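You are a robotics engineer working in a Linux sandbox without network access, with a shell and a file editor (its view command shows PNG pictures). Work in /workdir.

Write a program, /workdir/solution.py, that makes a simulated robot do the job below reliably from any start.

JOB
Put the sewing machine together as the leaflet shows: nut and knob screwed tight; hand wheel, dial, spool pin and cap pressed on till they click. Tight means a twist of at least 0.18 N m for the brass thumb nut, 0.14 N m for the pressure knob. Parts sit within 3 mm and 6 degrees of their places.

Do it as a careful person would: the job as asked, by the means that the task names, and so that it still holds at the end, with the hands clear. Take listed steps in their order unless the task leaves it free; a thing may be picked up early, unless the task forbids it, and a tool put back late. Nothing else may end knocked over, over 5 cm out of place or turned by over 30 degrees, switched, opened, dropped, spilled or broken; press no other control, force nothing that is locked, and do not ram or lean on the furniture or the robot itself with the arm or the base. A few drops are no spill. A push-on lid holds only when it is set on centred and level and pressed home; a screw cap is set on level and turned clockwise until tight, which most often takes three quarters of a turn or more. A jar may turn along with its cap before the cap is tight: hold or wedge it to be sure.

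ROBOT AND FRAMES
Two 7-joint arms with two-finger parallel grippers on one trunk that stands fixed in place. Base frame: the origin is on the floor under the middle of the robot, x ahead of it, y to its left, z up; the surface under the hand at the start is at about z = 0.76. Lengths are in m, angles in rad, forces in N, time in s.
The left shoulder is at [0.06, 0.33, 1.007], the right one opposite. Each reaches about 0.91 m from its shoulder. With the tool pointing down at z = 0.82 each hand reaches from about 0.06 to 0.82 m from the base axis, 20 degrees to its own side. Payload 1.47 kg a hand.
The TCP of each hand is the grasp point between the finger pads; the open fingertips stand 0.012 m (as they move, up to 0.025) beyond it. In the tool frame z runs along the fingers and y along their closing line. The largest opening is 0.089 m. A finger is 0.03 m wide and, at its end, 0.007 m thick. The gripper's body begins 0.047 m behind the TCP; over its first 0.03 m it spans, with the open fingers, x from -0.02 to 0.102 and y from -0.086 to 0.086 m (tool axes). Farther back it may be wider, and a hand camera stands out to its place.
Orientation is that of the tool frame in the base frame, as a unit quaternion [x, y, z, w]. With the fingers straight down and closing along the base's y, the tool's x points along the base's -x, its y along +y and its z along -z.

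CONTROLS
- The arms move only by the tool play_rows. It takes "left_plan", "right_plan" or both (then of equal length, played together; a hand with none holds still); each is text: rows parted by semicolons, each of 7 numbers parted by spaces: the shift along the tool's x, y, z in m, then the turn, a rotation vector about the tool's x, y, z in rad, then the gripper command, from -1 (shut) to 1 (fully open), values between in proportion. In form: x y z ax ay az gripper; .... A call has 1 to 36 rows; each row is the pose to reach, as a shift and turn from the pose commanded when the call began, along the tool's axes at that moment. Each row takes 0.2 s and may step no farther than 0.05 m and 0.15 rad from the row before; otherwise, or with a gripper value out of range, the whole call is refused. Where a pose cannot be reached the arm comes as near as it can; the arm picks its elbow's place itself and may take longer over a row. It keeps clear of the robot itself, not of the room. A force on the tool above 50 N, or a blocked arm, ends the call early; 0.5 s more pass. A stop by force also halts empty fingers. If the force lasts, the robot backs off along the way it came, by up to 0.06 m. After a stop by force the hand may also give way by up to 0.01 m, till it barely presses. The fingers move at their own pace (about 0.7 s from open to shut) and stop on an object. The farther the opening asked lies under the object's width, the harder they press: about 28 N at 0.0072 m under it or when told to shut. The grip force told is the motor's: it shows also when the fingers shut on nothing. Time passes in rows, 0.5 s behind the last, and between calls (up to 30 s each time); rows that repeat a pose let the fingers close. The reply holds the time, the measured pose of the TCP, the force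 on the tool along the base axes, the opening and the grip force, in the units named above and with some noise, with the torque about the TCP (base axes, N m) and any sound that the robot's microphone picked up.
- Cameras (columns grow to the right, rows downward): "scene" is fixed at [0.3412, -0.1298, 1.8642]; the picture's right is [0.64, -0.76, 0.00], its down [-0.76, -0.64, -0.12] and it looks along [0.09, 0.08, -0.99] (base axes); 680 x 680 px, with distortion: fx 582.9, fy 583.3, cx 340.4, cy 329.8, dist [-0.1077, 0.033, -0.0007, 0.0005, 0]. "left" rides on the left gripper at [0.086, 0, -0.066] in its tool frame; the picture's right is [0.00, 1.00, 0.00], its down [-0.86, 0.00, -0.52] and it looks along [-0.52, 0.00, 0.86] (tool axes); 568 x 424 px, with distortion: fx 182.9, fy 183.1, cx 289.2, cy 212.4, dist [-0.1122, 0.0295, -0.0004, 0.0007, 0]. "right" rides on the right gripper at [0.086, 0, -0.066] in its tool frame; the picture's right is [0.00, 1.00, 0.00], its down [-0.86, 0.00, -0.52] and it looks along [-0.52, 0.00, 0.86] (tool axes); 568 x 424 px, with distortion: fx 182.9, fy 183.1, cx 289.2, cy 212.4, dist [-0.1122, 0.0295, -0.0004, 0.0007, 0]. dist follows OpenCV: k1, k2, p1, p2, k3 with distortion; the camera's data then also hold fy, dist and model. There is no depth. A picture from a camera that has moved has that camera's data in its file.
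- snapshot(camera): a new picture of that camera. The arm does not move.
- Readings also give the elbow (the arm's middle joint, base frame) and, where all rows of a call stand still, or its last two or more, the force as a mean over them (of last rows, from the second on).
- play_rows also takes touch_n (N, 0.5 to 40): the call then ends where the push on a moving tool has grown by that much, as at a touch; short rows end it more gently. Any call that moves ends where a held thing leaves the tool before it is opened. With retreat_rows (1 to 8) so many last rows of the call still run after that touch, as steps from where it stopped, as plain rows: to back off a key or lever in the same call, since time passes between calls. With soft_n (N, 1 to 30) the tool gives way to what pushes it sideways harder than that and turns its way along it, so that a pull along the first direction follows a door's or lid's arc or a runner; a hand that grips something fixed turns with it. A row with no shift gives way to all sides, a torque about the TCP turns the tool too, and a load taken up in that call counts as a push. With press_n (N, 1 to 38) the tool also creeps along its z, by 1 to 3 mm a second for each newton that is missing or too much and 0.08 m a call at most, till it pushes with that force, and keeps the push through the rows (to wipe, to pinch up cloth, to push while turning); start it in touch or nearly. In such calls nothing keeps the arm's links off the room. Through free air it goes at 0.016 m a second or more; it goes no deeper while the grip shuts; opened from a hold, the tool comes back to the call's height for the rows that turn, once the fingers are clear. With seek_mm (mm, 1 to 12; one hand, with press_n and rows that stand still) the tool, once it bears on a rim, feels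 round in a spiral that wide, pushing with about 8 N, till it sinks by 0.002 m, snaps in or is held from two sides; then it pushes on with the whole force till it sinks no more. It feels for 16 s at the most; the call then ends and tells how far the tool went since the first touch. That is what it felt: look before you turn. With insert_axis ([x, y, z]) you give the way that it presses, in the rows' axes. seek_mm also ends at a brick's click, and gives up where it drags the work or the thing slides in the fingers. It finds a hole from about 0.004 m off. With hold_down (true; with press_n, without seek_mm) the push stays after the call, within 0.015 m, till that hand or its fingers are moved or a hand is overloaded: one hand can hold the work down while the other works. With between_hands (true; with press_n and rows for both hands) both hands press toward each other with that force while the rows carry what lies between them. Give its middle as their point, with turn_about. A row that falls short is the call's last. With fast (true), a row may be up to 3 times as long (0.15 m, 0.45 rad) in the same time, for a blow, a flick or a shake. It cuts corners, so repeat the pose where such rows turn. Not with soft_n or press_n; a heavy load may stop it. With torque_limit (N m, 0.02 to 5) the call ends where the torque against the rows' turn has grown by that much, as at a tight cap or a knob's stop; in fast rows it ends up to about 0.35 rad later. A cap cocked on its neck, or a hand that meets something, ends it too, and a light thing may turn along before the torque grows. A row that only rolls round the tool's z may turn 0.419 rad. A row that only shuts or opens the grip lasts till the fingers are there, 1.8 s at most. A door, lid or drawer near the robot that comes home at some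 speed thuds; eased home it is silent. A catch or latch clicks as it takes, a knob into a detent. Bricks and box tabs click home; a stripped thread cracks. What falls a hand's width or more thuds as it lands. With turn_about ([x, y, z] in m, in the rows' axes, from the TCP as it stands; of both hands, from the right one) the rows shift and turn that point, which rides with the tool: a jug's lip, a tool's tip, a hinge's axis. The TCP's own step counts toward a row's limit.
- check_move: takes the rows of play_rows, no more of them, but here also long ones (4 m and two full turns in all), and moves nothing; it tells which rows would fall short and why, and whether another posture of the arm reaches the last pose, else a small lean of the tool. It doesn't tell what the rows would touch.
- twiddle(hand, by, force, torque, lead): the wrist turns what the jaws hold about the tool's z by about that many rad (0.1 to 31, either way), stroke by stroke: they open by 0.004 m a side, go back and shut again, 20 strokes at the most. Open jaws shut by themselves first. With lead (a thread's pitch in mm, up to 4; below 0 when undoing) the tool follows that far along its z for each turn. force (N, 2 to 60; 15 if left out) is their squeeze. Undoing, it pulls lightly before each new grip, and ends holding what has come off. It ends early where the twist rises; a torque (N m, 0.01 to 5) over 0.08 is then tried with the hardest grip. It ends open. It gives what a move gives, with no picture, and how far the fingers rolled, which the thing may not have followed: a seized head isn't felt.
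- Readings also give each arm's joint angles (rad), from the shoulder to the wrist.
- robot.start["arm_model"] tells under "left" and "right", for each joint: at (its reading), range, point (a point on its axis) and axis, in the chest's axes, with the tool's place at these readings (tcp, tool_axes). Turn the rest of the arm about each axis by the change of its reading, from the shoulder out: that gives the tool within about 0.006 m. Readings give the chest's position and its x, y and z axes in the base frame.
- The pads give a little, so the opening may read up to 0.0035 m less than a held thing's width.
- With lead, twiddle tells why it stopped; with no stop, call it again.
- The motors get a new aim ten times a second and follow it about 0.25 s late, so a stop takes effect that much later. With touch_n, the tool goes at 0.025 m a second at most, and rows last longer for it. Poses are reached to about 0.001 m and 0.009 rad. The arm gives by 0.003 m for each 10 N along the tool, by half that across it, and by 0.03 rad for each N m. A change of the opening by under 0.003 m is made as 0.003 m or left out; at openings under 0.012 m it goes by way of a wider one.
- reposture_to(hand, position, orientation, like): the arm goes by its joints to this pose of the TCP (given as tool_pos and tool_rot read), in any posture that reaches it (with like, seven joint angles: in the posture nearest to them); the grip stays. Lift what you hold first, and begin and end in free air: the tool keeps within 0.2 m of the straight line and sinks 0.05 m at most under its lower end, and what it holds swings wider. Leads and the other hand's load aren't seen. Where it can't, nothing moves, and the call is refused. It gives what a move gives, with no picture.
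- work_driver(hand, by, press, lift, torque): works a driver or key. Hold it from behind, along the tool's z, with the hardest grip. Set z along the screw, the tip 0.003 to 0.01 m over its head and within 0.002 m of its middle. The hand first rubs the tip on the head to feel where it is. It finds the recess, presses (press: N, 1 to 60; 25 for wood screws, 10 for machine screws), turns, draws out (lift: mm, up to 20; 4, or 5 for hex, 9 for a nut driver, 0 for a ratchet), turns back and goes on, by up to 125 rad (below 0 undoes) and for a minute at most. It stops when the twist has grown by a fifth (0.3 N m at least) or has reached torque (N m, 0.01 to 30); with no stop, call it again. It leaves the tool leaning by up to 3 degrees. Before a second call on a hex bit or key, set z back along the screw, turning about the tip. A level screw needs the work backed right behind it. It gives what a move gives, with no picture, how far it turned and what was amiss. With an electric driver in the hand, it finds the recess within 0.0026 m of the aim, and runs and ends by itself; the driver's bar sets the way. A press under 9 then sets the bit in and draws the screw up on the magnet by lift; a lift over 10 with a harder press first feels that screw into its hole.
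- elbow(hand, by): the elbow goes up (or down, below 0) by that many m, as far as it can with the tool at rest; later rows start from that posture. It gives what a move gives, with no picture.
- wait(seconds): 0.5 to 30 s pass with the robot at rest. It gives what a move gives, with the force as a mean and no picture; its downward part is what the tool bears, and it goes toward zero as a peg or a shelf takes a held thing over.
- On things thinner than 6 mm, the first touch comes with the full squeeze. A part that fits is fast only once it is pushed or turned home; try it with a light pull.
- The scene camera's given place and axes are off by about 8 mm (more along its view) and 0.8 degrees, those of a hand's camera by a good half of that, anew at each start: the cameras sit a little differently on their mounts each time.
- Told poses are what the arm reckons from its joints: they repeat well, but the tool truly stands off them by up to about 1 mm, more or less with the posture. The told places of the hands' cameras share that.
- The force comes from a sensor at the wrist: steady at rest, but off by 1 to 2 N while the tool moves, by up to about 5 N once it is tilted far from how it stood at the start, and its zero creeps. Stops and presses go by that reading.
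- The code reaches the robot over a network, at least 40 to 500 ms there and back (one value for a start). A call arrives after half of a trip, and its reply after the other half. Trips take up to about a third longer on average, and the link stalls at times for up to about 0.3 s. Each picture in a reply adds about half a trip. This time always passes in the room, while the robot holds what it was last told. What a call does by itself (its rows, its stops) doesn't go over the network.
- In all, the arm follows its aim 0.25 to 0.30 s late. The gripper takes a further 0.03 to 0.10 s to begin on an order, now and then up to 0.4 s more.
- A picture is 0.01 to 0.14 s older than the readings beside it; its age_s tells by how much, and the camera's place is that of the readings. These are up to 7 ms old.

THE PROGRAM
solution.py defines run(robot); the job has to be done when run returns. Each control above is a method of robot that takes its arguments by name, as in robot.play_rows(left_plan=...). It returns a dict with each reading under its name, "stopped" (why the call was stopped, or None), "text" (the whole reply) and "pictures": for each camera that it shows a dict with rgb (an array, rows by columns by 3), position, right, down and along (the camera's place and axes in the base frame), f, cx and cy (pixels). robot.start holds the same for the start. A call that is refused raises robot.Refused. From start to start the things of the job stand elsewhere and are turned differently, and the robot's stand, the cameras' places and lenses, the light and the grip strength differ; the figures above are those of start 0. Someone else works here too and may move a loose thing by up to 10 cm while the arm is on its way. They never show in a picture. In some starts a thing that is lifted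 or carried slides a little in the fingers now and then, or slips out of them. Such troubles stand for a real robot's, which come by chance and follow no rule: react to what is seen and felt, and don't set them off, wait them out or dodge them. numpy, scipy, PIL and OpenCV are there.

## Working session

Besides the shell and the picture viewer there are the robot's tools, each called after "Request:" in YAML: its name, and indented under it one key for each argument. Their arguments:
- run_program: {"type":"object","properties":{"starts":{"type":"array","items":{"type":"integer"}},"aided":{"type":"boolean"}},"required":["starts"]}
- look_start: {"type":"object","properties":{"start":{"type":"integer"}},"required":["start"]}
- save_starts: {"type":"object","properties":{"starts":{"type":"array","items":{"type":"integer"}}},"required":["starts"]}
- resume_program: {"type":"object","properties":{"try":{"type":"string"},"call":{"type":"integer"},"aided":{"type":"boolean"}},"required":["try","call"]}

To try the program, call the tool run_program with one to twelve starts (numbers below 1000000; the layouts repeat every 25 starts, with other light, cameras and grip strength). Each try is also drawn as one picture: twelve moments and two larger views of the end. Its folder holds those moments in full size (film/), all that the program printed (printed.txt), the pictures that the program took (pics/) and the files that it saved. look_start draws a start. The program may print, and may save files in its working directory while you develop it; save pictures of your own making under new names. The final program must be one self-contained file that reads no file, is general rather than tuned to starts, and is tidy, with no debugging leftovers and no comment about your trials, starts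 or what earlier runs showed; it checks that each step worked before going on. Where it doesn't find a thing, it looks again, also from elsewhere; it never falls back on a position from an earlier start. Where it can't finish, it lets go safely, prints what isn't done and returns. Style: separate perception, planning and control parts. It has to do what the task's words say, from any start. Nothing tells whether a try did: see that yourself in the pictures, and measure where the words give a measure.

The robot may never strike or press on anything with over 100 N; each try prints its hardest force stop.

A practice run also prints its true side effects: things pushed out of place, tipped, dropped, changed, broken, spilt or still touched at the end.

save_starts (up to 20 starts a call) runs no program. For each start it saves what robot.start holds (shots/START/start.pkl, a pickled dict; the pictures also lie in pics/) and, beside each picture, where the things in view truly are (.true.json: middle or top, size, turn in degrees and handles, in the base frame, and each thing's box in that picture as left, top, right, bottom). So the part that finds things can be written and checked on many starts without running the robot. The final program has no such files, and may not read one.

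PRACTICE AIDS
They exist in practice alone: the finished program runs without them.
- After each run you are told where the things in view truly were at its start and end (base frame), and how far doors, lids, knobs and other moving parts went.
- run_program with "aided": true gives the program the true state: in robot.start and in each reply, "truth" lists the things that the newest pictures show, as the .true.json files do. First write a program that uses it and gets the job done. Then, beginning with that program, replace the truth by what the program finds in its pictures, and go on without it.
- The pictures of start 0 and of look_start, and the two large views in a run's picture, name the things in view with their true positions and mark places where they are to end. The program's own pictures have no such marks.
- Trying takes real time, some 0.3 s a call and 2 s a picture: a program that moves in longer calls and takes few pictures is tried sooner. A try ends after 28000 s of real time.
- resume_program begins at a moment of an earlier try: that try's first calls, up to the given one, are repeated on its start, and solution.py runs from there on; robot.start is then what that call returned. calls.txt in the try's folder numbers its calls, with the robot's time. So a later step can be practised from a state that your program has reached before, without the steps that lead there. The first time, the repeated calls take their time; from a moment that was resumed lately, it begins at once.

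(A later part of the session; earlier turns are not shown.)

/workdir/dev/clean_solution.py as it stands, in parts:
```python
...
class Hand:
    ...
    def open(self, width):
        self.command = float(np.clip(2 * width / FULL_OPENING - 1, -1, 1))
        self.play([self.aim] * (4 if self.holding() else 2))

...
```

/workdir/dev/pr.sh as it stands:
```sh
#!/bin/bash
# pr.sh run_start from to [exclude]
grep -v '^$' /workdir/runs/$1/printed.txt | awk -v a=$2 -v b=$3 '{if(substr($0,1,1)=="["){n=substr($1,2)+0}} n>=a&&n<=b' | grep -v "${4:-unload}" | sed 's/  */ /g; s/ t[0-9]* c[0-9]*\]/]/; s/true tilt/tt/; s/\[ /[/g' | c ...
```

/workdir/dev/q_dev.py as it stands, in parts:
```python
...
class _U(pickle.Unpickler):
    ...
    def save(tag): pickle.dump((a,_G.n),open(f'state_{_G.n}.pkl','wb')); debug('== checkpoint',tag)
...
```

```bash
cd /workdir/dev; cat p4_ctrl.py
```

```text
# =============================================================================
# 4. Control
# =============================================================================

PECKS = np.array([radius * MM * heading(angle * DEG)
                  for radius, first in ((1.6, 0), (2.9, 30)) for angle in range(first, 360, 60)])
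YIELD = 0.2 * MM    # how far the tool gives way for each newton


class Trouble(Exception):
    """A step did not go as planned."""


class Mishap(Trouble):
    """A trouble that came by chance, so that the same step may well work next time."""


class Missing(Trouble):
    """A part was looked for everywhere in vain."""


class Hand:
    """One arm with its gripper and camera.  `pose` is where the tool is, `aim` where it was
    last sent; `load` is the part that it holds, `grip` that part's pose in the tool frame, and
    `pictured_grip` that pose as the camera alone makes it out."""

    def __init__(self, robot, side):
        self.robot, self.side = robot, side
        self.kinematics = Kinematics(robot.start, side)
        self.camera = Camera()
        self.load = self.grip = self.pictured_grip = None
        self.command = 1.0
        self.offset = np.zeros(3)
        self.sounds = ""
        self.update(robot.start)
        self.first_view = self._view(robot.start, 1.0)
        self.aim = self.pose
        shoulder = self.kinematics.shoulder
        self.rest = frame(shoulder + [0.27, 0.25 * shoulder[1], 0.13], pointing_down(-np.sign(shoulder[1]) * math.pi / 2))
        self.foot = Shape().cylinder((*shoulder[:2] / MM, 0), 80, (600, 1080)).solids
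        self.berth = (Shape().box((-90, 140), (-115, 115), (-350, 60)).solids.at(self.rest)
                      + Shape().cylinder((*shoulder[:2] / MM, 0), 130, (600, 1300)).solids)
        self.neighbour = Solids()

    @property
    def pose(self):
        return self.camera.base @ self.told

    def update(self, reply):
        """Takes in the readings of a reply."""
        side = self.side
        self.told = frame(reply[side + "_tool_pos"] + self.offset,
                          Rotation.from_quat(reply[side + "_tool_rot"]).as_matrix())
        self.joints = np.array(reply[side + "_joint angles"])
        self.width = max(reply[side + "_grip_width"], 0.0)
        self.force = np.array(reply.get(side + "_mean force", reply[side + "_force"]))
        self.sounds += str(reply.get("heard") or "")
        self.reply = reply
        return reply

    def _order(self, control, **arguments):
        try:
            return self.update(control(**arguments))
        except self.robot.Refused as refusal:
            raise Trouble(f"the robot refused a move: {refusal}") from refusal

    def _view(self, reply, trust):
        """A picture also tells the tool's pose, more finely than the readings do."""
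        view = View(reply["pictures"][self.side], self.camera, gripper_solids(round(self.width / MM)))
        told = view.told @ inverse(LENS)
        self.offset = self.offset + trust * (told[:3, 3] - self.told[:3, 3])
        self.told = told
        return view

    def look(self):
        return self._view(self.robot.snapshot(camera=self.side), 0.2)

    def body(self):
        """The hand and the arm as they stand, as solids."""
        shape = Shape()
        for x, y, z, _ in gripper_boxes(round(self.width / MM)):
            shape.box(x, y, z)
        links, joints = Shape(), self.kinematics.forward(self.joints[None])[1][0, [1, 3, 5, 6]] / MM
        for a, b in zip(joints, joints[1:]):
            links.cylinder(a, 55, (-40, np.linalg.norm(b - a) + 20), b - a)
        return shape.solids.at(self.pose) + links.solids

    def lost_load(self):
        return self.load is not None and self.width < self.held_width - 3 * MM

    def can_reach(self, poses, solids):
        joints, strain = self.kinematics.solve(np.array(poses))
        return (np.isfinite(strain).all() and self.kinematics.forearm_room(joints, solids + self.neighbour) > 0
                and all(room(self.neighbour + self.foot, pose, FULL_OPENING) > 0.015 for pose in poses)
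                and self.kinematics.has_headroom(poses[0], self.neighbour))

    def play(self, poses, springy=False, **options):
        """Runs through the poses, a row each.  Tells whether the call was stopped on the way.
        springy: the tool bears on something, and is meant to lag behind its aim."""
        poses = list(poses)
        while poses:
            rows = [difference(inverse(self.aim) @ pose, np.eye(4)) for pose in poses[:36]]
            rows = rows[:next((i for i, row in enumerate(rows) if np.linalg.norm(row[3:]) > 1.9), 36)]
            plan = ";".join(" ".join(f"{value:.5f}" for value in (*row, self.command)) for row in rows)
            reply = self._order(self.robot.play_rows, **{self.side + "_plan": plan}, **options)
            self.aim, poses = poses[len(rows) - 1], poses[len(rows):]
            if self.lost_load():
                self.aim = self.pose
                raise Mishap("it slipped out of the fingers")
            lag = difference(self.aim, self.pose)
            astray = max(np.linalg.norm(lag[:3]) / (2.5 * MM), np.linalg.norm(lag[3:]) / (1.5 * DEG))
            if reply["stopped"] or astray > 1 and not springy or "press_n" in options:
                missed, self.aim = self.aim, self.pose
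                if reply["stopped"] or poses and astray > 6:
                    return True
                poses = poses and line_between(self.aim, missed) + poses
        return False

    def follow(self, legs, pace=1.0):
        """Moves along the legs of a route, gently at the ends of each."""
        rows, last = [], self.aim
        for leg in legs:
            dense = [pose for a, b in zip([last] + leg, leg) for pose in line_between(a, b, 0.003)]
            steps = np.array([difference(b, a) for a, b in zip([last] + dense, dense)])
            times = np.cumsum(np.maximum(np.linalg.norm(steps[:, :3], axis=1) / 0.04,
                                         np.linalg.norm(steps[:, 3:], axis=1) / 0.108)) / pace
            ease = [mark for mark in (0.3,) if mark < times[-1] / 2]
            count = math.ceil(times[-1] - sum(ease))
            marks = np.r_[ease, np.linspace(sum(ease), times[-1], count + 1)[1:]]
            marks = np.r_[marks[:-1], [times[-1] - 0.12] * int(times[-1] > 0.5), times[-1]]
            rows += [dense[i] for i in np.minimum(np.searchsorted(times, marks), len(dense) - 1)]
            last = leg[-1]
        stopped = self.play(rows + [last])
        if not stopped and 4 * MM < np.linalg.norm(self.pose[:3, 3] - last[:3, 3]) < 0.03:
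            debug("short landing", mmdeg(difference(self.pose, last)), self.force)
            stopped = self.play(line_between(self.aim, last) + [last], touch_n=10)
        if stopped or np.linalg.norm(self.pose[:3, 3] - last[:3, 3]) > 4 * MM:
            raise Trouble(f"the {self.side} hand did not get where it was sent")
        if len(rows) > 1:
            self.aim = between(self.aim, self.pose, 0.8 if len(rows) > 6 else 0.4)

    def go(self, goal, solids):
        legs = plan_route(self, goal, solids)
        if legs is None:
            raise Trouble(f"the {self.side} hand has no clear way")
        self.follow(legs, 1.0 if self.load is None else 0.7)
        self.raise_elbow()

    def raise_elbow(self):
        """The elbow sags as the tool is turned; this brings it back up."""
        natural = self.kinematics.solve(self.pose[None])[0][0]
        best, now = self.kinematics.forward(np.array([natural, self.joints]))[1][:, 3]
        if np.linalg.norm(best - now) > 0.1 and best[2] > now[2] + 0.01:
            self._order(self.robot.elbow, hand=self.side, by=float(best[2] - now[2]))
            debug("elbow", best[2] - now[2], self.joints, mmdeg(difference(self.pose, self.aim)), self.reply["stopped"], self.reply["t"])
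            self.aim = self.pose

    def move(self, goal, pace=0.5):
        """A short, straight move in free air."""
        self.follow([[goal]], pace)

    def trim(self, goal):
        """Makes a short move, and then up for what the tool has missed of it."""
        self.move(goal, 0.3)
        miss = (goal - self.pose)[:3, 3]
        if np.linalg.norm(miss) > 0.5 * MM:
            self.play([shifted(self.aim, miss)] * 2)

    def feel(self, goal, touch=3.0, step=4 * MM, **options):
        """Moves straight toward the goal till something is touched.  Tells whether it was."""
        return self.play(line_between(self.aim, goal, step), touch_n=touch, **options)

    def open(self, width):
        self.command = float(np.clip(2 * width / FULL_OPENING - 1, -1, 1))
        self.play([self.aim] * (4 if self.holding() else 2))

    def spread(self, width, solids):
        """Sets the opening, after rising till the fingers have room to move."""
        for rise in np.arange(0, 0.12, 0.01):
            pose = shifted(self.aim, Z * rise)
            if all(room(solids, pose, opening) > 0.008 for opening in np.linspace(self.width, width, 3)):
                break
        if rise:
            self.move(pose, 1.0)
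        self.open(width)

    def holding(self):
        return self.reply[self.side + "_grasp_force"] > 3

    def shut(self):
        self.command = -1.0
        self.play([self.aim] * 3)

    def ahead(self, home, axis):
        """How far the tool still has to go against the axis to be home."""
        return (self.pose - home)[:3, 3] @ axis

    def advance(self, home, axis, short):
        """Feels toward home till it is that near or gets no farther.  Returns the way left."""
        while True:
            before = self.ahead(home, axis)
            self.feel(shifted(self.aim, -axis * (max(before, 0) + 4 * MM)), 4.0, 2 * MM)
            left = self.ahead(home, axis)
            debug("felt", bool(self.reply["stopped"]), left / MM, mmdeg(difference(self.pose, home)), self.force)
            if left < short or before - left < MM:
                return left

    def enter(self, home, axis, mouth, touch):
        """Feels, with no more than that touch, whether the part goes past the mouth of its seat,
        which lies that far before home."""
        for _ in range(2):
            if not self.feel(shifted(self.aim, axis * (mouth - 5 * MM - self.ahead(home, axis))), touch, 1.2 * MM):
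                return True
            debug("enter", mmdeg(difference(self.pose, home)), self.force)
        return False

    def peck(self, home, axis, stuck, offsets, touch):
        """Taps down beside the line on which the part got stuck that far before home, at one
        offset after another, till it goes in.  Tells whether it did."""
        for offset in offsets:
            self.play([shifted(self.aim, axis * (stuck + 3 * MM - self.ahead(home, axis)))] * 2)
            self.trim(shifted(home, axis * (stuck + 3 * MM) + offset))
            self.feel(shifted(self.aim, -axis * 8 * MM), touch, 1.2 * MM)
            debug("peck", offset / MM, mmdeg(difference(self.pose, home)), self.force)
            if self.ahead(home, axis) < stuck - MM:
                self.feel(shifted(self.aim, -axis * 4 * MM), touch, 1.2 * MM)
                if self.ahead(home, axis) < stuck - 2.5 * MM:
                    return True
        return False

    def seek(self, axis, width):
        """Feels round in a spiral for the way in, against the axis."""
        way = (-axis @ self.aim[:3, :3]).round(4).tolist()
        self.play([self.aim] * 12, press_n=8, insert_axis=way, seek_mm=width / MM)

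    def clicked(self):
        """Whether a catch was heard to take."""
        return "snap" in self.sounds or "click" in self.sounds

    def popped(self):
        """Whether a catch was heard to let go, and not to take again."""
        return self.sounds.rfind("pop") > max(self.sounds.rfind("snap"), self.sounds.rfind("click"))

    def nudge(self, shift):
        """Moves the aim by a small step and lets the tool come to rest.  Tells whether it was stopped."""
        return self.play([shifted(self.aim, shift)] * 3, True)

    def ease(self, home, axis, narrows):
        """Steps toward home, giving way to every push from the side, till something bears on the
        tool; the steps are small till the narrows, that far before home.  Returns the way left."""
        self.nudge(0 * axis)
        unloaded = self.force
        for _ in range(70):
            push, left = self.force - unloaded, self.ahead(home, axis)
            aside = push - push @ axis * axis
            debug("ease", left / MM, (self.pose - home)[:2, 3] / MM, push, self.sounds)
            if np.linalg.norm(aside) > 0.9:
                self.nudge(unit(aside) * 0.4 * MM)
            elif push @ axis > (2.5 if left > narrows else 4) or left < -4 * MM:
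                break
            else:
                self.nudge(-axis * (0.8 if left > narrows else 2.4) * MM)
        return self.ahead(home, axis)

    def press(self, axis, least, most, travel):
        """Pushes harder and harder against the axis, yielding to what pushes sideways, till it
        has clicked and the least force is reached, or else the most force or the travel; then
        takes the push off."""
        touch, unloaded = self.pose, self.force

        def step(along):
            aside = self.force - unloaded - (self.force - unloaded) @ axis * axis
            return self.nudge(along * axis + YIELD * aside)

        for _ in range(30):
            push, gone = (self.force - unloaded) @ axis, (touch - self.pose)[:3, 3] @ axis
            debug("press", push, gone / MM, mmdeg(difference(self.pose, touch)), self.force - unloaded, self.sounds)
            if self.clicked() and not self.popped() and push >= least or push > most or gone > travel or step(-MM):
                break
        for _ in range(6):
            push = (self.force - unloaded) @ axis
            if push > 2.5:
                step(push * YIELD + 0.5 * MM)
                debug("unload", mmdeg(difference(self.pose, self.aim)), self.force - unloaded, self.sounds)

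    def held_fast(self, axis):
        """Whether what the fingers hold withstands a light pull along the axis."""
        start, aim, unloaded = self.pose, self.aim, self.force
        for _ in range(12):
            self.nudge(axis * MM)
            debug("pull", self.ahead(start, axis) / MM, self.force - unloaded, self.sounds)
            if self.ahead(start, axis) > 2 * MM:
                break
            if (unloaded - self.force) @ axis > 7:
                self.nudge(0.8 * (aim - self.aim)[:3, 3])
                return True
        return False

    def shove(self, way, distance):
        """Steps along the way till what it meets has moved by the distance, or resists too much."""
        self.nudge(0 * way)
        unloaded, met = self.force, None
        for _ in range(45):
            self.nudge(way * 0.8 * MM)
            push = (unloaded - self.force) @ way
            met = self.pose if met is None and push > 1.5 else met
            debug("shove", push, met is not None and self.ahead(met, way) / MM)
            if push > 12 or met is not None and self.ahead(met, way) > distance - 0.4 * MM:
                break

    def hold_down(self, force):
        """Presses down on what the fingertips rest on, and keeps that up till the hand is moved."""
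        self.play([self.aim] * 12, press_n=force, insert_axis=(-self.aim[2, :3]).round(4).tolist(), hold_down=True)

    def rub(self, shift):
        """Drags what the fingertips rest on by the shift and once round a small circle."""
        end = shifted(self.aim, shift)
        circle = [shifted(end, 1.2 * MM * heading(angle * DEG)) for angle in range(0, 361, 45)]
        line = line_between(self.aim, end, max(0.7 * MM, np.linalg.norm(shift) / 19))
        self.play([self.aim] * 4 + line + circle + [end] * 3, press_n=3)

    def twiddle(self, by, torque, pitch):
        """Turns what is between the fingers.  Tells how far they rolled, and whether the twist was reached."""
        reply = self._order(self.robot.twiddle, hand=self.side, by=by, force=15, torque=torque, lead=pitch / MM)
        self.aim = self.pose
        if "nothing" in str(reply["stopped"]):
            raise Trouble("it is no longer between the fingers")
        return reply.get("fingers rolled", 0.0), "torque asked" in str(reply["stopped"])
```

```bash
cd /workdir/dev; ./pr.sh 034_start1014 0 60 XXXX 200 | grep -a "stock\|rack\|cal"; ./pr.sh 034_start1014 136 201 XXXX 200; cd ../runs/034_start1010/pics; python - <<'EOF'
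from PIL import Image, ImageDraw
import glob
fs=sorted(glob.glob('*.png'),key=lambda f:int(f.split('_')[0]))
def sheet(sel,name,cols=3,w=568):
    h=w*424//568
    im=Image.new('RGB',(cols*w,((len(sel)+cols-1)//cols)*h))
    for i,f in enumerate(sel):
        t=Image.open(f).convert('RGB').resize((w,h)); ImageDraw.Draw(t).text((3,3),f,fill=(255,255,0)); im.paste(t,((i%cols)*w,(i//cols)*h))
    im.save(name)
sel=[f for f in fs if 236<=int(f.split('_')[0])<=262]
print(sel)
sheet(sel[:6],'/tmp/s1.png')
EOF
```

```text
[15] cal0 right [555.01 98.96 769.9 ] [-2.4 -2.3 -0.7 -0.2 0. 0. ] 0.84
[28] cal1 right [555.1 99. 769.2 -0. 0. 0. ] [-2.1 -2.9 -0.3 -0.3 -0.1 -0. ] 0.81 0.96 [113.3 106.9 94.99]
[42] cal0 left [554.78 97.91 769.39] [0.3 4.1 4.2 0.2 -0.1 -0. ] 0.89
[55] cal1 left [554.9 97.9 768.7 -0. 0. -0.1] [0.2 3.5 4.7 0.2 -0. -0.1] 0.84 0.95 [122.64 121.39 110.7 ]
[55] rack needle plate 0.05 1723.91 [2. 3.3 -1.4 2.9 -1.6 1. ]
[55] rack machine arm 0.71 2551.62 [-0.2 -1.1 0.8 -0.3 -0.3 -0.2]
[55] rack top cover 0.24 2211.32 [-3.2 -2.4 3. 0.1 1.4 -0.5]
[55] rack needle bar 0.82 274.84 [0.2 -0.3 0.1 -0. -0.4 2.4]
[55] rack spool pin 0.76 288.04 [-0.3 -0.6 -0.6 0.2 -0.1 0.1]
[55] rack tension dial 0.76 626.36 [0.6 0.3 0.5 -0. -0. 0. ]
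[55] rack hand wheel 0.74 1466.0 [-0.4 0.1 -0.3 0.3 10.5 -0.1]
[55] rack felt pad 0.79 456.71 [0.5 -0.2 -0.3 0.5 -4.3 -4. ]
[55] stock top cover 0 [0.8] at [434.1 47.5 790.8] tilt 5.3
[55] stock needle plate 0 [0.69] at [753.3 363.7 772.7] tilt 5.7
[55] stock cotton reel 0 [0.32 0.21 0.19 0.17 0.16 0.13] False
[55] stock brass thumb nut 0 [0.74] at [548.3 -85.5 776.3] tilt 0.0
[55] stock bobbin case 0 [0.66 0.37] at [704.8 502.4 764. ] tilt 0.0
[55] stock spool cap 0 [0.58 0.47 0.47 0.38 0.31] False
[55] stock pressure knob 0 [0.74] at [547.1 311.9 777.3] tilt 0.0
[55] stock feed dog 0 [0.42 0.31 0.3 0.29 0.23] False
[55] stock lower bobbin 0 [0.46 0.4 0.24 0.24] False
[55] stock winder bobbin 0 [0.46 0.4 0.24 0.24] False
[55] stock cotton reel 4 [0.74 0.22 0.21 0.19 0.19 0.16 0.14 0.13 0.13] at [525.9 -271.7 772.2] tilt 90.0
[55] stock spool cap 4 [0.59 0.47 0.47 0.38 0.31 0.25 0.25 0.24] at [376.2 413.6 768.7] tilt 13.7
[55] stock feed dog 4 [0.65 0.32 0.31 0.3 0.29 0.26 0.25 0.23] at [635.2 458.2 770.2] tilt 90.0
[55] stock lower bobbin 4 [0.78 0.49 0.48 0.39 0.37 0.35 0.33 0.29 0.28] at [377.7 279.7 770.8] tilt 37.8
[55] stock winder bobbin 4 [0.49 0.48 0.43 0.37 0.35 0.33 0.29 0.28] False
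[136] refresh bed 0.87 2549.48 [-0.1 -0. 0. -0. 0. -0.1] False
[136] examine feed dog 2 0.75 0.73 0.85 490.2 at [569.3 183.5 794.4] tilt 0.0
[136] misplacement feed dog [0.16 -0.46 -0.66] 0.12
[136] misplacement feed dog [0.16 -0.46 -0.66] 0.12
[136] == checkpoint feed dog
[136] ===== lower bobbin
[144] examine lower bobbin 3 0.85 0.86 0.92 419.59 at [377.7 279.8 771. ] tilt 36.9
[144] misplacement lower bobbin [-151.38 95.71 -24.97] 36.98
[144] misplacement lower bobbin [-151.38 95.71 -24.97] 36.98
[144] plan left True False 9.04 [7.59 0. -21.08] [0. 172.5 0. ]
[147] hover 0.77 107.87 [0.2 0.3 0. 0. -0. 0. ] at [377.9 280.1 771. ] tilt 143.1
[151] shut 0.0 20.2 [0.26 -0.42 -0.02] [-1.2 -3.1 21. -0.1 -0.1 -0.3] 22.1
[151] TROUBLE lower bobbin the fingers did not close on it
Setback with the lower bobbin: the fingers did not close on it.
[153] == checkpoint recovered
[160] examine lower bobbin 3 0.84 0.84 0.93 416.47 at [377.8 280. 771. ] tilt 37.0
[160] misplacement lower bobbin [-151.26 95.94 -24.96] 37.07
[160] misplacement lower bobbin [-151.26 95.94 -24.96] 37.07
[160] plan left False False 4.78 [-0.26 0. 30.43] [0. -30. 0.]
[163] hover 0.8 115.32 [-0.1 0.1 -0. 0. -0. 0. ] at [377.8 280.1 771.1] tilt 37.0
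[167] shut 20.4 20.2 [0.32 -0.38 0.2 ] [0.3 -0.1 -0.3 0. 0. 0.2] 27.7
[168] gripped 0.8 131.05 [0.2 -0.3 -0. -1.1 -0.3 -0.8] at [378. 279.8 771. ] tilt 37.4
[170] load 20.4 0.79 158.7 [-0.2 0.1 0.2 -0.3 0.2 0.2] at [377.4 280.1 806.5] tilt 37.6
[170] now at [377.6 280.2 807. ] tilt 37.1
[172] load 20.4 0.81 158.04 [-0.1 0.1 -0. -0.4 0.1 0.2] at [475. 368.6 801.8] tilt 12.6
[172] now at [475.2 368.6 802. ] tilt 12.2
[180] examine lower bobbin 2 0.84 0.82 0.98 322.52 at [476.6 368.4 775.2] tilt 0.0
[180] misplacement lower bobbin [-52.45 184.31 -20.75] 0.06
[180] misplacement lower bobbin [-52.45 184.31 -20.75] 0.06
[180] plan left True False 4.86 [-0.01 0. 33.09] [0. 0. 0.]
[183] hover 0.78 134.62 [0.2 0.2 0. 0. 0. 0. ] at [476.9 368.6 775.3] tilt 0.0
[187] shut 20.0 20.2 [0.24 -0.26 0.16] [0.3 -0.3 -0.2 -0. 0.1 -0.1] 27.6
[188] gripped 0.7 146.77 [-0.2 -0.7 0. 0. 0. 0. ] at [476.9 367.6 775.3] tilt 0.0
[190] load 20.0 0.79 147.46 [0. -0. -0. 0.2 0.2 0. ] at [476.7 368.3 811.6] tilt 0.8
[190] now at [476.6 368.2 811.3] tilt 0.0
[192] load 20.0 0.69 148.15 [-0.2 -0.1 0.4 0.1 1. 0. ] at [529. 183.8 815.3] tilt 0.9
[192] now at [529.2 183.9 815.4] tilt 0.4
[192] machine bed 0.78 1085.04 [0.1 -0. 0.3 0. -0. 0. ]
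[195] felt True -0.46 [-0.5 -0.2 -0.5 0.1 -0.1 0.2] [-0.1 -0.6 -0.2]
[195] seated [-0.5 -0.2 -0.5 0.1 -0.1 0.2] [-0.1 -0.6 -0.2]
[201] refresh bed 0.83 3188.26 [-0. -0.1 0.1 0. -0. -0. ] False
[201] examine lower bobbin 2 0.87 0.91 0.95 246.18 at [528.7 184.2 796.1] tilt 0.0
[201] misplacement lower bobbin [-0.43 0.18 0.02] 0.05
[201] misplacement lower bobbin [-0.43 0.18 0.02] 0.05
[201] == checkpoint lower bobbin
[201] ===== needle plate
['236_left.png', '243_left.png', '245_left.png', '253_left.png', '255_left.png', '258_left.png', '260_left.png', '262_left.png']
```

View /tmp/s1.png

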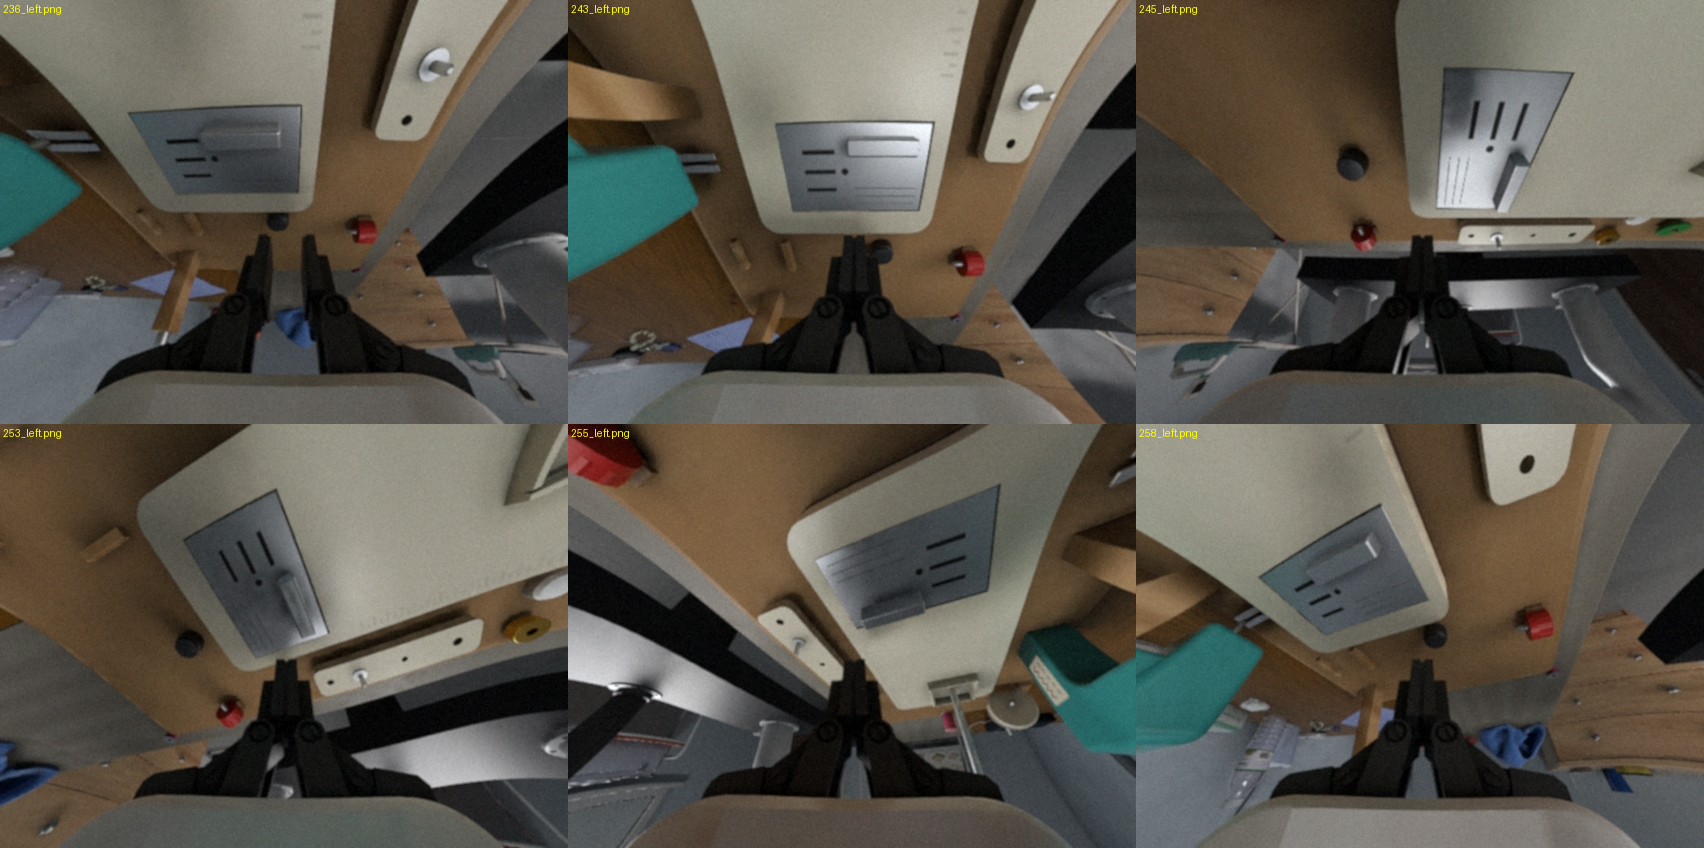

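```bash
cd /workdir/dev; cat p2_fit.py | sed -n 400,699p
```

```text
    return match


def squared(part, pose):
    """The pose after the part is turned about its middle till its axis is plumb or level."""
    axis = pose[:3, 2]
    axes = turn_between(axis, axis * ((0, 0, 1) if abs(axis[2]) > 0.7 else (1, 1, 0))) @ pose[:3, :3]
    return frame(carry(pose, part.middle) - axes @ part.middle, axes)


def levelled(part, match, views, others):
    """A part that seems to stand or lie nearly square is taken as square, if that fits about as well."""
    pose = squared(part, match.pose)
    if angle_between(pose[:3, 2], match.pose[:3, 2]) > 9 * DEG or part.radius > 0.07:
        return match
    level = settle(part, pose, views, others, slack(3, (0.02, 0.02, 5)), (1.2, 0.7))
    return level if level.evidence > match.evidence - 0.05 * match.length else match


def right_way_up(world, part, match, views, others):
    """The match, or that of the part turned over or round, if that fits clearly better."""
    if part.flips or part.radius > 0.1:
        return match
    about = frame(part.middle, turn(Z * math.pi)) @ frame(-part.middle)
    changes = [part.flip] + [about, about @ part.flip] * (len(part.spins) == 1)
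    fit = settle if part.small else follow_part
    rivals = [levelled(part, fit(part, match.pose @ change, views, others), views, others) for change in changes]
    return max([match] + [rival for rival in rivals if world.allows(part, rival.pose)],
               key=lambda rival: (rival.evidence / match.length if part.small else rival.grade) + 0.015 * rival.pose[2, 2])


def grounded(world, part, match, views, others):
    """The height of a small part that rests on the board or the table is known better than
    pictures tell it."""
    hull = carry(match.pose, part.hull)
    lowest = hull[hull[:, 2] < hull[:, 2].min() + MM]
    gap = hull[:, 2].min() - np.median(world.floor(lowest + Z * 0.01))
    if not part.small or abs(gap) > 3 * MM or world.over_bed(lowest).any():
        return match
    rested = settle(part, shifted(match.pose, -0.8 * gap * Z), views, others, slack((2, 2, 0.02), (0.02, 0.02, 2)), (1.2, 0.7))
    rested.grade = max(rested.grade, match.grade)
    return rested


def well_seen(part):
    """Whether one picture tells the part's depth and tilt."""
    return not (part.small or part.round)


def revised(part, pose, match, views, others):
    """The match's pose in place of the pose believed so far, if the pictures call for that."""
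    gain = match.evidence - Match(part.shape, pose, views, others).evidence
    return match.pose if match.grade > FAINT and (well_seen(part) or gain > 0.12 * match.length) else pose


def recognise(part, spot, floors, views, others, upright):
    """Some good matches of the part with its middle near the spot and its underside between the
    floors.  Of the many ways in which a large part may have fallen, a hasty pass picks some."""
    step = 2 * MM if part.slender else np.clip(part.radius / 11, 1.5 * MM, 5 * MM)
    poses = [frame(np.r_[(spot - axes @ part.middle)[:2], max(floors) - (part.hull @ axes[2]).min()], axes)
             for axes in attitudes(part, upright)]
    shifts = grid(*[np.arange(-6, 7) * step] * 2, -np.arange(0, np.ptp(floors) + 2 * MM, max(step, 3 * MM)))
    if part.slender and not upright:
        shifts = grid(*[np.arange(-12, 13) * step] * 2, np.unique(np.round(floors, 3)) - max(floors))
        pieces = [view.window(spot, part.radius + 14 * step, 0.7 * step) for view in views[:3]]
        poses = best_guesses(part.shape, poses, shifts, pieces, others.near(spot, 1.5 * part.radius), 12, True)
        shifts = grid(*[np.arange(-3, 4) * step] * 2, [0])
    if well_seen(part) and not upright:
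        leap = part.radius / 9
        pieces = [view.window(spot, part.radius + 6 * leap, 0.7 * leap) for view in views[:3]]
        shifts = grid(*[np.arange(-4, 5) * leap] * 2, -np.arange(0, np.ptp(floors) + 2 * MM, 1.3 * leap))
        poses = best_guesses(part.shape, poses, shifts, pieces, others.near(spot, 1.5 * part.radius), 40, True)
        shifts = grid(*[np.arange(-2, 3) * step] * 3)
    pieces = [view.window(spot, (1.3 if well_seen(part) else 1) * part.radius + 8 * step, 0.7 * step) for view in views]
    rough = [fit_pose(part.shape, pose, pieces, slack(4, 8), others, (3.0, 1.5, 1.0)[upright or not well_seen(part):])
             for pose in best_guesses(part.shape, poses, shifts, pieces, others, 4)]
    return [slid_along(part, settle(part, pose, views, others), views, others) for pose in rough]


def slid_along(part, match, views, others):
    """A rod that lies fits nearly as well anywhere along its line, and either way round."""
    if not part.slender or abs(match.pose[2, 2]) > 0.7:
        return match
    reverse = match.pose @ frame(part.middle, turn(Y * math.pi)) @ frame(-part.middle)
    shifts = np.outer(np.arange(-0.6, 0.6, 1.5 * MM / part.radius) * part.radius, match.pose[:3, 2])
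    slid = settle(part, best_guess(part.shape, [match.pose, reverse], shifts, views, others), views, others)
    return slid if slid.evidence > match.evidence else match


def follow_part(part, pose, views, others, reach=4.5 * MM):
    """The best match of a part that lies about as it did, up to the reach away."""
    pieces = [view.window(carry(pose, part.middle), part.radius + 2 * reach, reach / 4) for view in views]
    shifts = grid(*[np.linspace(-reach, reach, 7)] * 3)
    start = best_guess(part.shape, [pose], shifts, pieces, others)
    best = max((settle(part, guess, views, others) for guess in (pose, start)), key=lambda match: match.evidence)
    return slid_along(part, best, views, others)


def settle_load(part, tool, pose, view, others):
    """Fits a held part near a pose; the pads let it slide and swing, but only between them."""
    stray = slack((0.3, 0.3, 3), 1e3) + slack((1e3, 0.3, 1e3), (0.7, 4, 0.7), tool[:3, :3])
    return settle(part, pose, [view], others, stray)


def follow_load(part, tool, grip, view, others):
    """The best match of a held part, which may have sunk or swung between the fingers.  A large
    one is sought farther off if it is not made out nearby."""
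    pose, pads = tool @ grip, carry(tool, Z * 0.015)
    best = settle_load(part, tool, pose, view, others)
    searches = [(1.0, np.outer(np.arange(-4, 13, 1.5) * MM, -way_out(tool)), range(-18, 19, 3))]
    if well_seen(part):
        searches += [(least, grid(span, [0], span) @ tool[:3, :3].T * MM, range(-40, 41, 2))
                     for least, span in ((LIKELY, np.arange(-12, 13, 2)), (0.5, np.arange(-40, 41, 2.5)))]
    for least, shifts, angles in searches:
        if best.grade < least:
            swings = [frame(pads, turn(tool[:3, 1] * angle * DEG)) @ frame(-pads) @ pose for angle in angles]
            slid = settle_load(part, tool, best_guess(part.shape, swings, shifts, [view], others), view, others)
            best = slid if slid.grade > best.grade + 0.05 and slid.evidence > best.evidence else best
    return best


def follow_assembly(world, name, views, stray, others=Solids()):
    """The best match of the bed or a part, with all that is fitted to it, near its last pose."""
    shape, pose = world.assembly(name), world.pose(name)
    match = Match(shape, fit_pose(shape, pose, views, stray, others, (3.0, 2.0, 1.2, 0.7)), views, others)
    if match.grade > LIKELY:
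        return match
    shifts = grid(*[np.arange(-15, 16, 1.5) * MM] * 2, [0])
    turned = [pose @ frame(axes=turn(Z * angle * DEG)) for angle in range(-6, 7)]
    pose = fit_pose(shape, best_guess(shape, turned, shifts, views, others), views,
                    slack((2, 2, 0.1), (0.01, 0.01, 1)), others)
    moved = Match(shape, pose, views, others)
    return moved if moved.grade > match.grade + 0.05 else match


def follow_machine(world, views):
    """Follows the machine in new pictures.  The bed may slide with all that is on it; the arm has
    some play on the bed, and the cover on the arm."""
    tilt = 0.01 if world.clamped() else 0.25
    for name, stray in (("bed", slack((1, 1, 0.02), (0.01, 0.01, 0.3))), ("machine arm", slack((1, 1, 0.1), (tilt, tilt, 1))),
                        ("top cover", slack((0.2, 0.2, 0.02), (0.01, 0.01, 0.15)))):
        if name == "bed" or world.parts[name].fitted:
            loose = world.part_solids(*[part.name for part in world.riders(name)], name).near(world.pose(name)[:3, 3], 0.5)
            match = follow_assembly(world, name, views, stray, loose)
            debug("refresh", name, match.grade, match.length, mmdeg(difference(match.pose, world.pose(name))), name != "bed" and truth(world.parts[name], match.pose))
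            if match.grade > PLAUSIBLE:
                world.move(name, match.pose)
    if world.parts["machine arm"].fitted:
        others = world.part_solids()
        bed = fit_pose(world.bed, world.pose("bed"), views, slack((2, 2, 0.02), (0.01, 0.01, 1.5)), others, (3.0, 2.0, 1.2, 0.7))
        if Match(world.bed, bed, views, others).grade > LIKELY:
            world.bed_shift = inverse(world.kit) @ bed
        debug("swing", world.swing() / MM)


def identify(world, part, spot, views, upright):
    """The best match of a part that lies loose near the spot, upright or not."""
    others = world.solids(part.name).near(spot, 0.3)
    views = best_views(views, spot, others, 4)
    above = 0.005 if part.small else max(world.kit[2, 3] + BED_HEIGHT + MM - spot[2], 0)
    floors = world.floor(spot + grid(*[np.linspace(-1, 1, 7) * 0.8 * part.radius] * 2, [above]))
    floors = floors[np.abs(floors - np.median(floors)) < 0.02] if part.small else floors
    if not (upright or part.small or part.stands or part.round):
        floors = world.kit[2, 3] + np.array([-BOARD_THICKNESS, 0.065])
    if not views or not len(floors):
        return Match(part.shape, frame(spot), [])
    best = max(recognise(part, spot, floors, views, others, upright),
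               key=lambda match: (world.allows(part, match.pose), match.evidence))
    return levelled(part, best, views, others)


class Chart:
    """Pictures merged into one map of the table and of what stands on it up to a height, to tell
    where a part is worth looking for."""

    CELL = 3 * MM

    def __init__(self, world, views, solids, height=BED_HEIGHT + MM):
        xs, ys = np.arange(-0.24, 0.35, self.CELL), np.arange(-0.54, 0.54, self.CELL)
        places = carry(world.kit, grid(xs, ys, [height]))
        places[:, 2] = world.floor(places) + 10 * MM
        self.places = places.reshape(len(xs), len(ys), 3)
        coarse, colours, weights = self.places[1::3, 1::3], 0.0, 1e-3
        for view in views:
            seen = view.sees(coarse.reshape(-1, 3), solids).reshape(coarse.shape[:2])
            seen = cv2.resize(np.float32(seen), self.places.shape[1::-1]) > 0.9
            sight = self.places - view.eye
            weight = (seen * sight[..., 2] ** 4 / dot(sight, sight) ** 5)[..., None]
            colours += weight * sample(view.maps()[0], view.project(self.places)) / view.camera.white
            weights += weight
        self.seen = weights[..., 0] > 20
        tone = np.array(tones(colours / weights, 1.0), np.float32)
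        self.paints = {paint: paint_match(tone, paint) for paint in PAINTS}
        self.tone = tone / np.float32([0.2, 0.2, 0.45])[:, None, None]
        outside = np.maximum(np.abs(grid(xs, ys)) - [0.17, 0.34], 0).max(1)
        on_bed = places[:, 2] > world.kit[2, 3] + 0.025
        self.likely = (1 / (1 + (outside / 0.15) ** 2) - 0.3 * on_bed).reshape(self.seen.shape) * (xs > -0.21)[:, None]

    def _at(self, layers, offset):
        return np.roll(layers, tuple(-np.round(offset[:2] / self.CELL).astype(int)), (-2, -1))

    def _contrast(self, inside, outside, inner, outer):
        """For each pair of offsets and each place, how unlike the two are there (0 to 1)."""
        power = np.array([np.where(self._at(self.seen, b), np.square(self._at(inside, a) - self._at(outside, b)).sum(0), 0.7)
                          for a, b in zip(inner, outer)])
        return power / (1 + power)

    def _small(self, part, match, rays):
        def blurred(layers):
            return ndimage.gaussian_filter(layers, 4 * MM / self.CELL, axes=(-2, -1))
        tone = blurred(self.tone)
        mottle = np.sqrt(np.maximum(blurred(np.square(self.tone)) - np.square(tone), 0).sum(0, keepdims=True))
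        features = np.r_[tone, 1.5 * mottle]
        contrast = self._contrast(features, features, 0 * rays, (part.radius + 8 * MM) * rays)
        across = np.maximum(*np.split(contrast, 2)).min(0)
        return blurred(np.sqrt(across * contrast.mean(0)) * np.sqrt(blurred(match)))

    def _slender(self, part, match, rays):
        scores = []
        for yaw in np.arange(0, 180, 7.5) * DEG:
            line = np.outer(np.linspace(-0.7, 0.7, 9) * part.radius, heading(yaw))
            sides = [self.tone - self._at(self.tone, side * 8 * MM * heading(yaw + math.pi / 2)) for side in (-1, 1)]
            power = np.maximum((sides[0] * sides[1]).sum(0), 0)
            ridge = ndimage.maximum_filter(power / (1 + power) * np.sqrt(match), 2)
            scores.append(np.mean([np.sqrt(self._at(ridge, offset)) for offset in line], 0) ** 2)
        return np.max(scores, 0)

    def _large(self, part, match, rays):
        if not part.stands:
            return ndimage.gaussian_filter(match, 0.3 * part.radius / self.CELL)
        half = np.ptp(part.hull, axis=0) / 2 * [1, 1, 0]
        rim = rays / np.abs(rays).max(1, keepdims=True)
        scores = []
        for yaw in np.arange(0, 180, 7.5) * DEG:
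            inner, outer = ((rim * half + np.trunc(rim * 1.01) * step) @ turn(Z * yaw) for step in (-6 * MM, 6 * MM))
            contrast = np.exp(np.log(0.05 + self._contrast(self.tone, self.tone, inner, outer)).mean(0))
            scores.append(contrast * np.mean([self._at(match, offset) for offset in inner], 0))
        return np.max(scores, 0)

    def spots(self, part, known):
        """Likely places of the part's middle, away from the known solids, each with a score."""
        areas, paints = part.shape.skin[:, 6], part.shape.paints
        match = self.seen * np.max([self.paints[paint] for paint in set(paints)
                                    if areas[paints == paint].sum() > 0.25 * areas.sum()], 0)
        rays = np.array([heading(angle) for angle in np.arange(16) * math.pi / 8])
        rate = self._slender if part.slender else self._small if part.round or part.small else self._large
        score = rate(part, match, rays) * self.likely
        peaks = (score == ndimage.maximum_filter(score, round(1.6 * part.radius / self.CELL))) & (score > 0.1)
        rows = np.c_[self.places[peaks], score[peaks]]
        return rows[known.clearance(rows[:, :3]) > 4 * MM]


class Search:
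    """A set of pictures in which parts are looked for.  Glare can hide a part in one picture, so
    halves of the set are charted as well as the whole."""

    def __init__(self, world, views):
        self.world, self.views = world, views
        solids = world.solids(*[part.name for part in world.parts.values() if not part.fitted and part.radius < 0.1])
        self.charts = [Chart(world, some, solids) for some in (views, views[::2], views[1::2]) if some]
        if world.parts["machine arm"].fitted:
            self.charts.append(Chart(world, views, solids, 0.17))

    def spots(self, part, count):
        known = self.world.part_solids(part.name)
        rows = np.concatenate([chart.spots(part, known) - [0, 0, 0, 0.1 * (chart is not self.charts[0])]
                               for chart in self.charts])
        rows, chosen = rows[part.handled | ~self.world.over_bed(rows[:, :3])], []
        for row in rows[np.argsort(-rows[:, 3])]:
            if all(np.linalg.norm(row[:2] - other[:2]) > 0.5 * part.radius for other in chosen):
                chosen.append(row)
            if len(chosen) == count:
                break
        return [(row[:3], row[3]) for row in chosen]

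    def matches(self, part, count, fallen, enough=LIKELY):
        """Matches of the part, best first: standing at so many spots, then fallen over at so
        many of those that promised most, till one is good enough."""
        matches, promising = [], []

        def try_spot(spot, upright):
            match = identify(self.world, part, spot, self.views, upright)
            matches.extend([match] * bool(self.world.allows(part, match.pose)))
            return match.grade

        def best():
            return max((match.grade for match in matches), default=0.0)

        for spot, score in self.spots(part, count):
            if best() < LIKELY:
                promising.append((try_spot(spot, True) + 0.5 * score, spot))
        for rank, (_, spot) in enumerate(sorted(promising, key=lambda pair: -pair[0])[:fallen]):
            if best() < (enough if rank else LIKELY):
                try_spot(spot, False)
        distinct = []
        for match in sorted(matches, key=lambda match: -match.grade):
            middle = carry(match.pose, part.middle)
            if all(np.linalg.norm(middle - carry(other.pose, part.middle)) > part.radius for other in distinct):
                distinct.append(match)
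        return distinct
```

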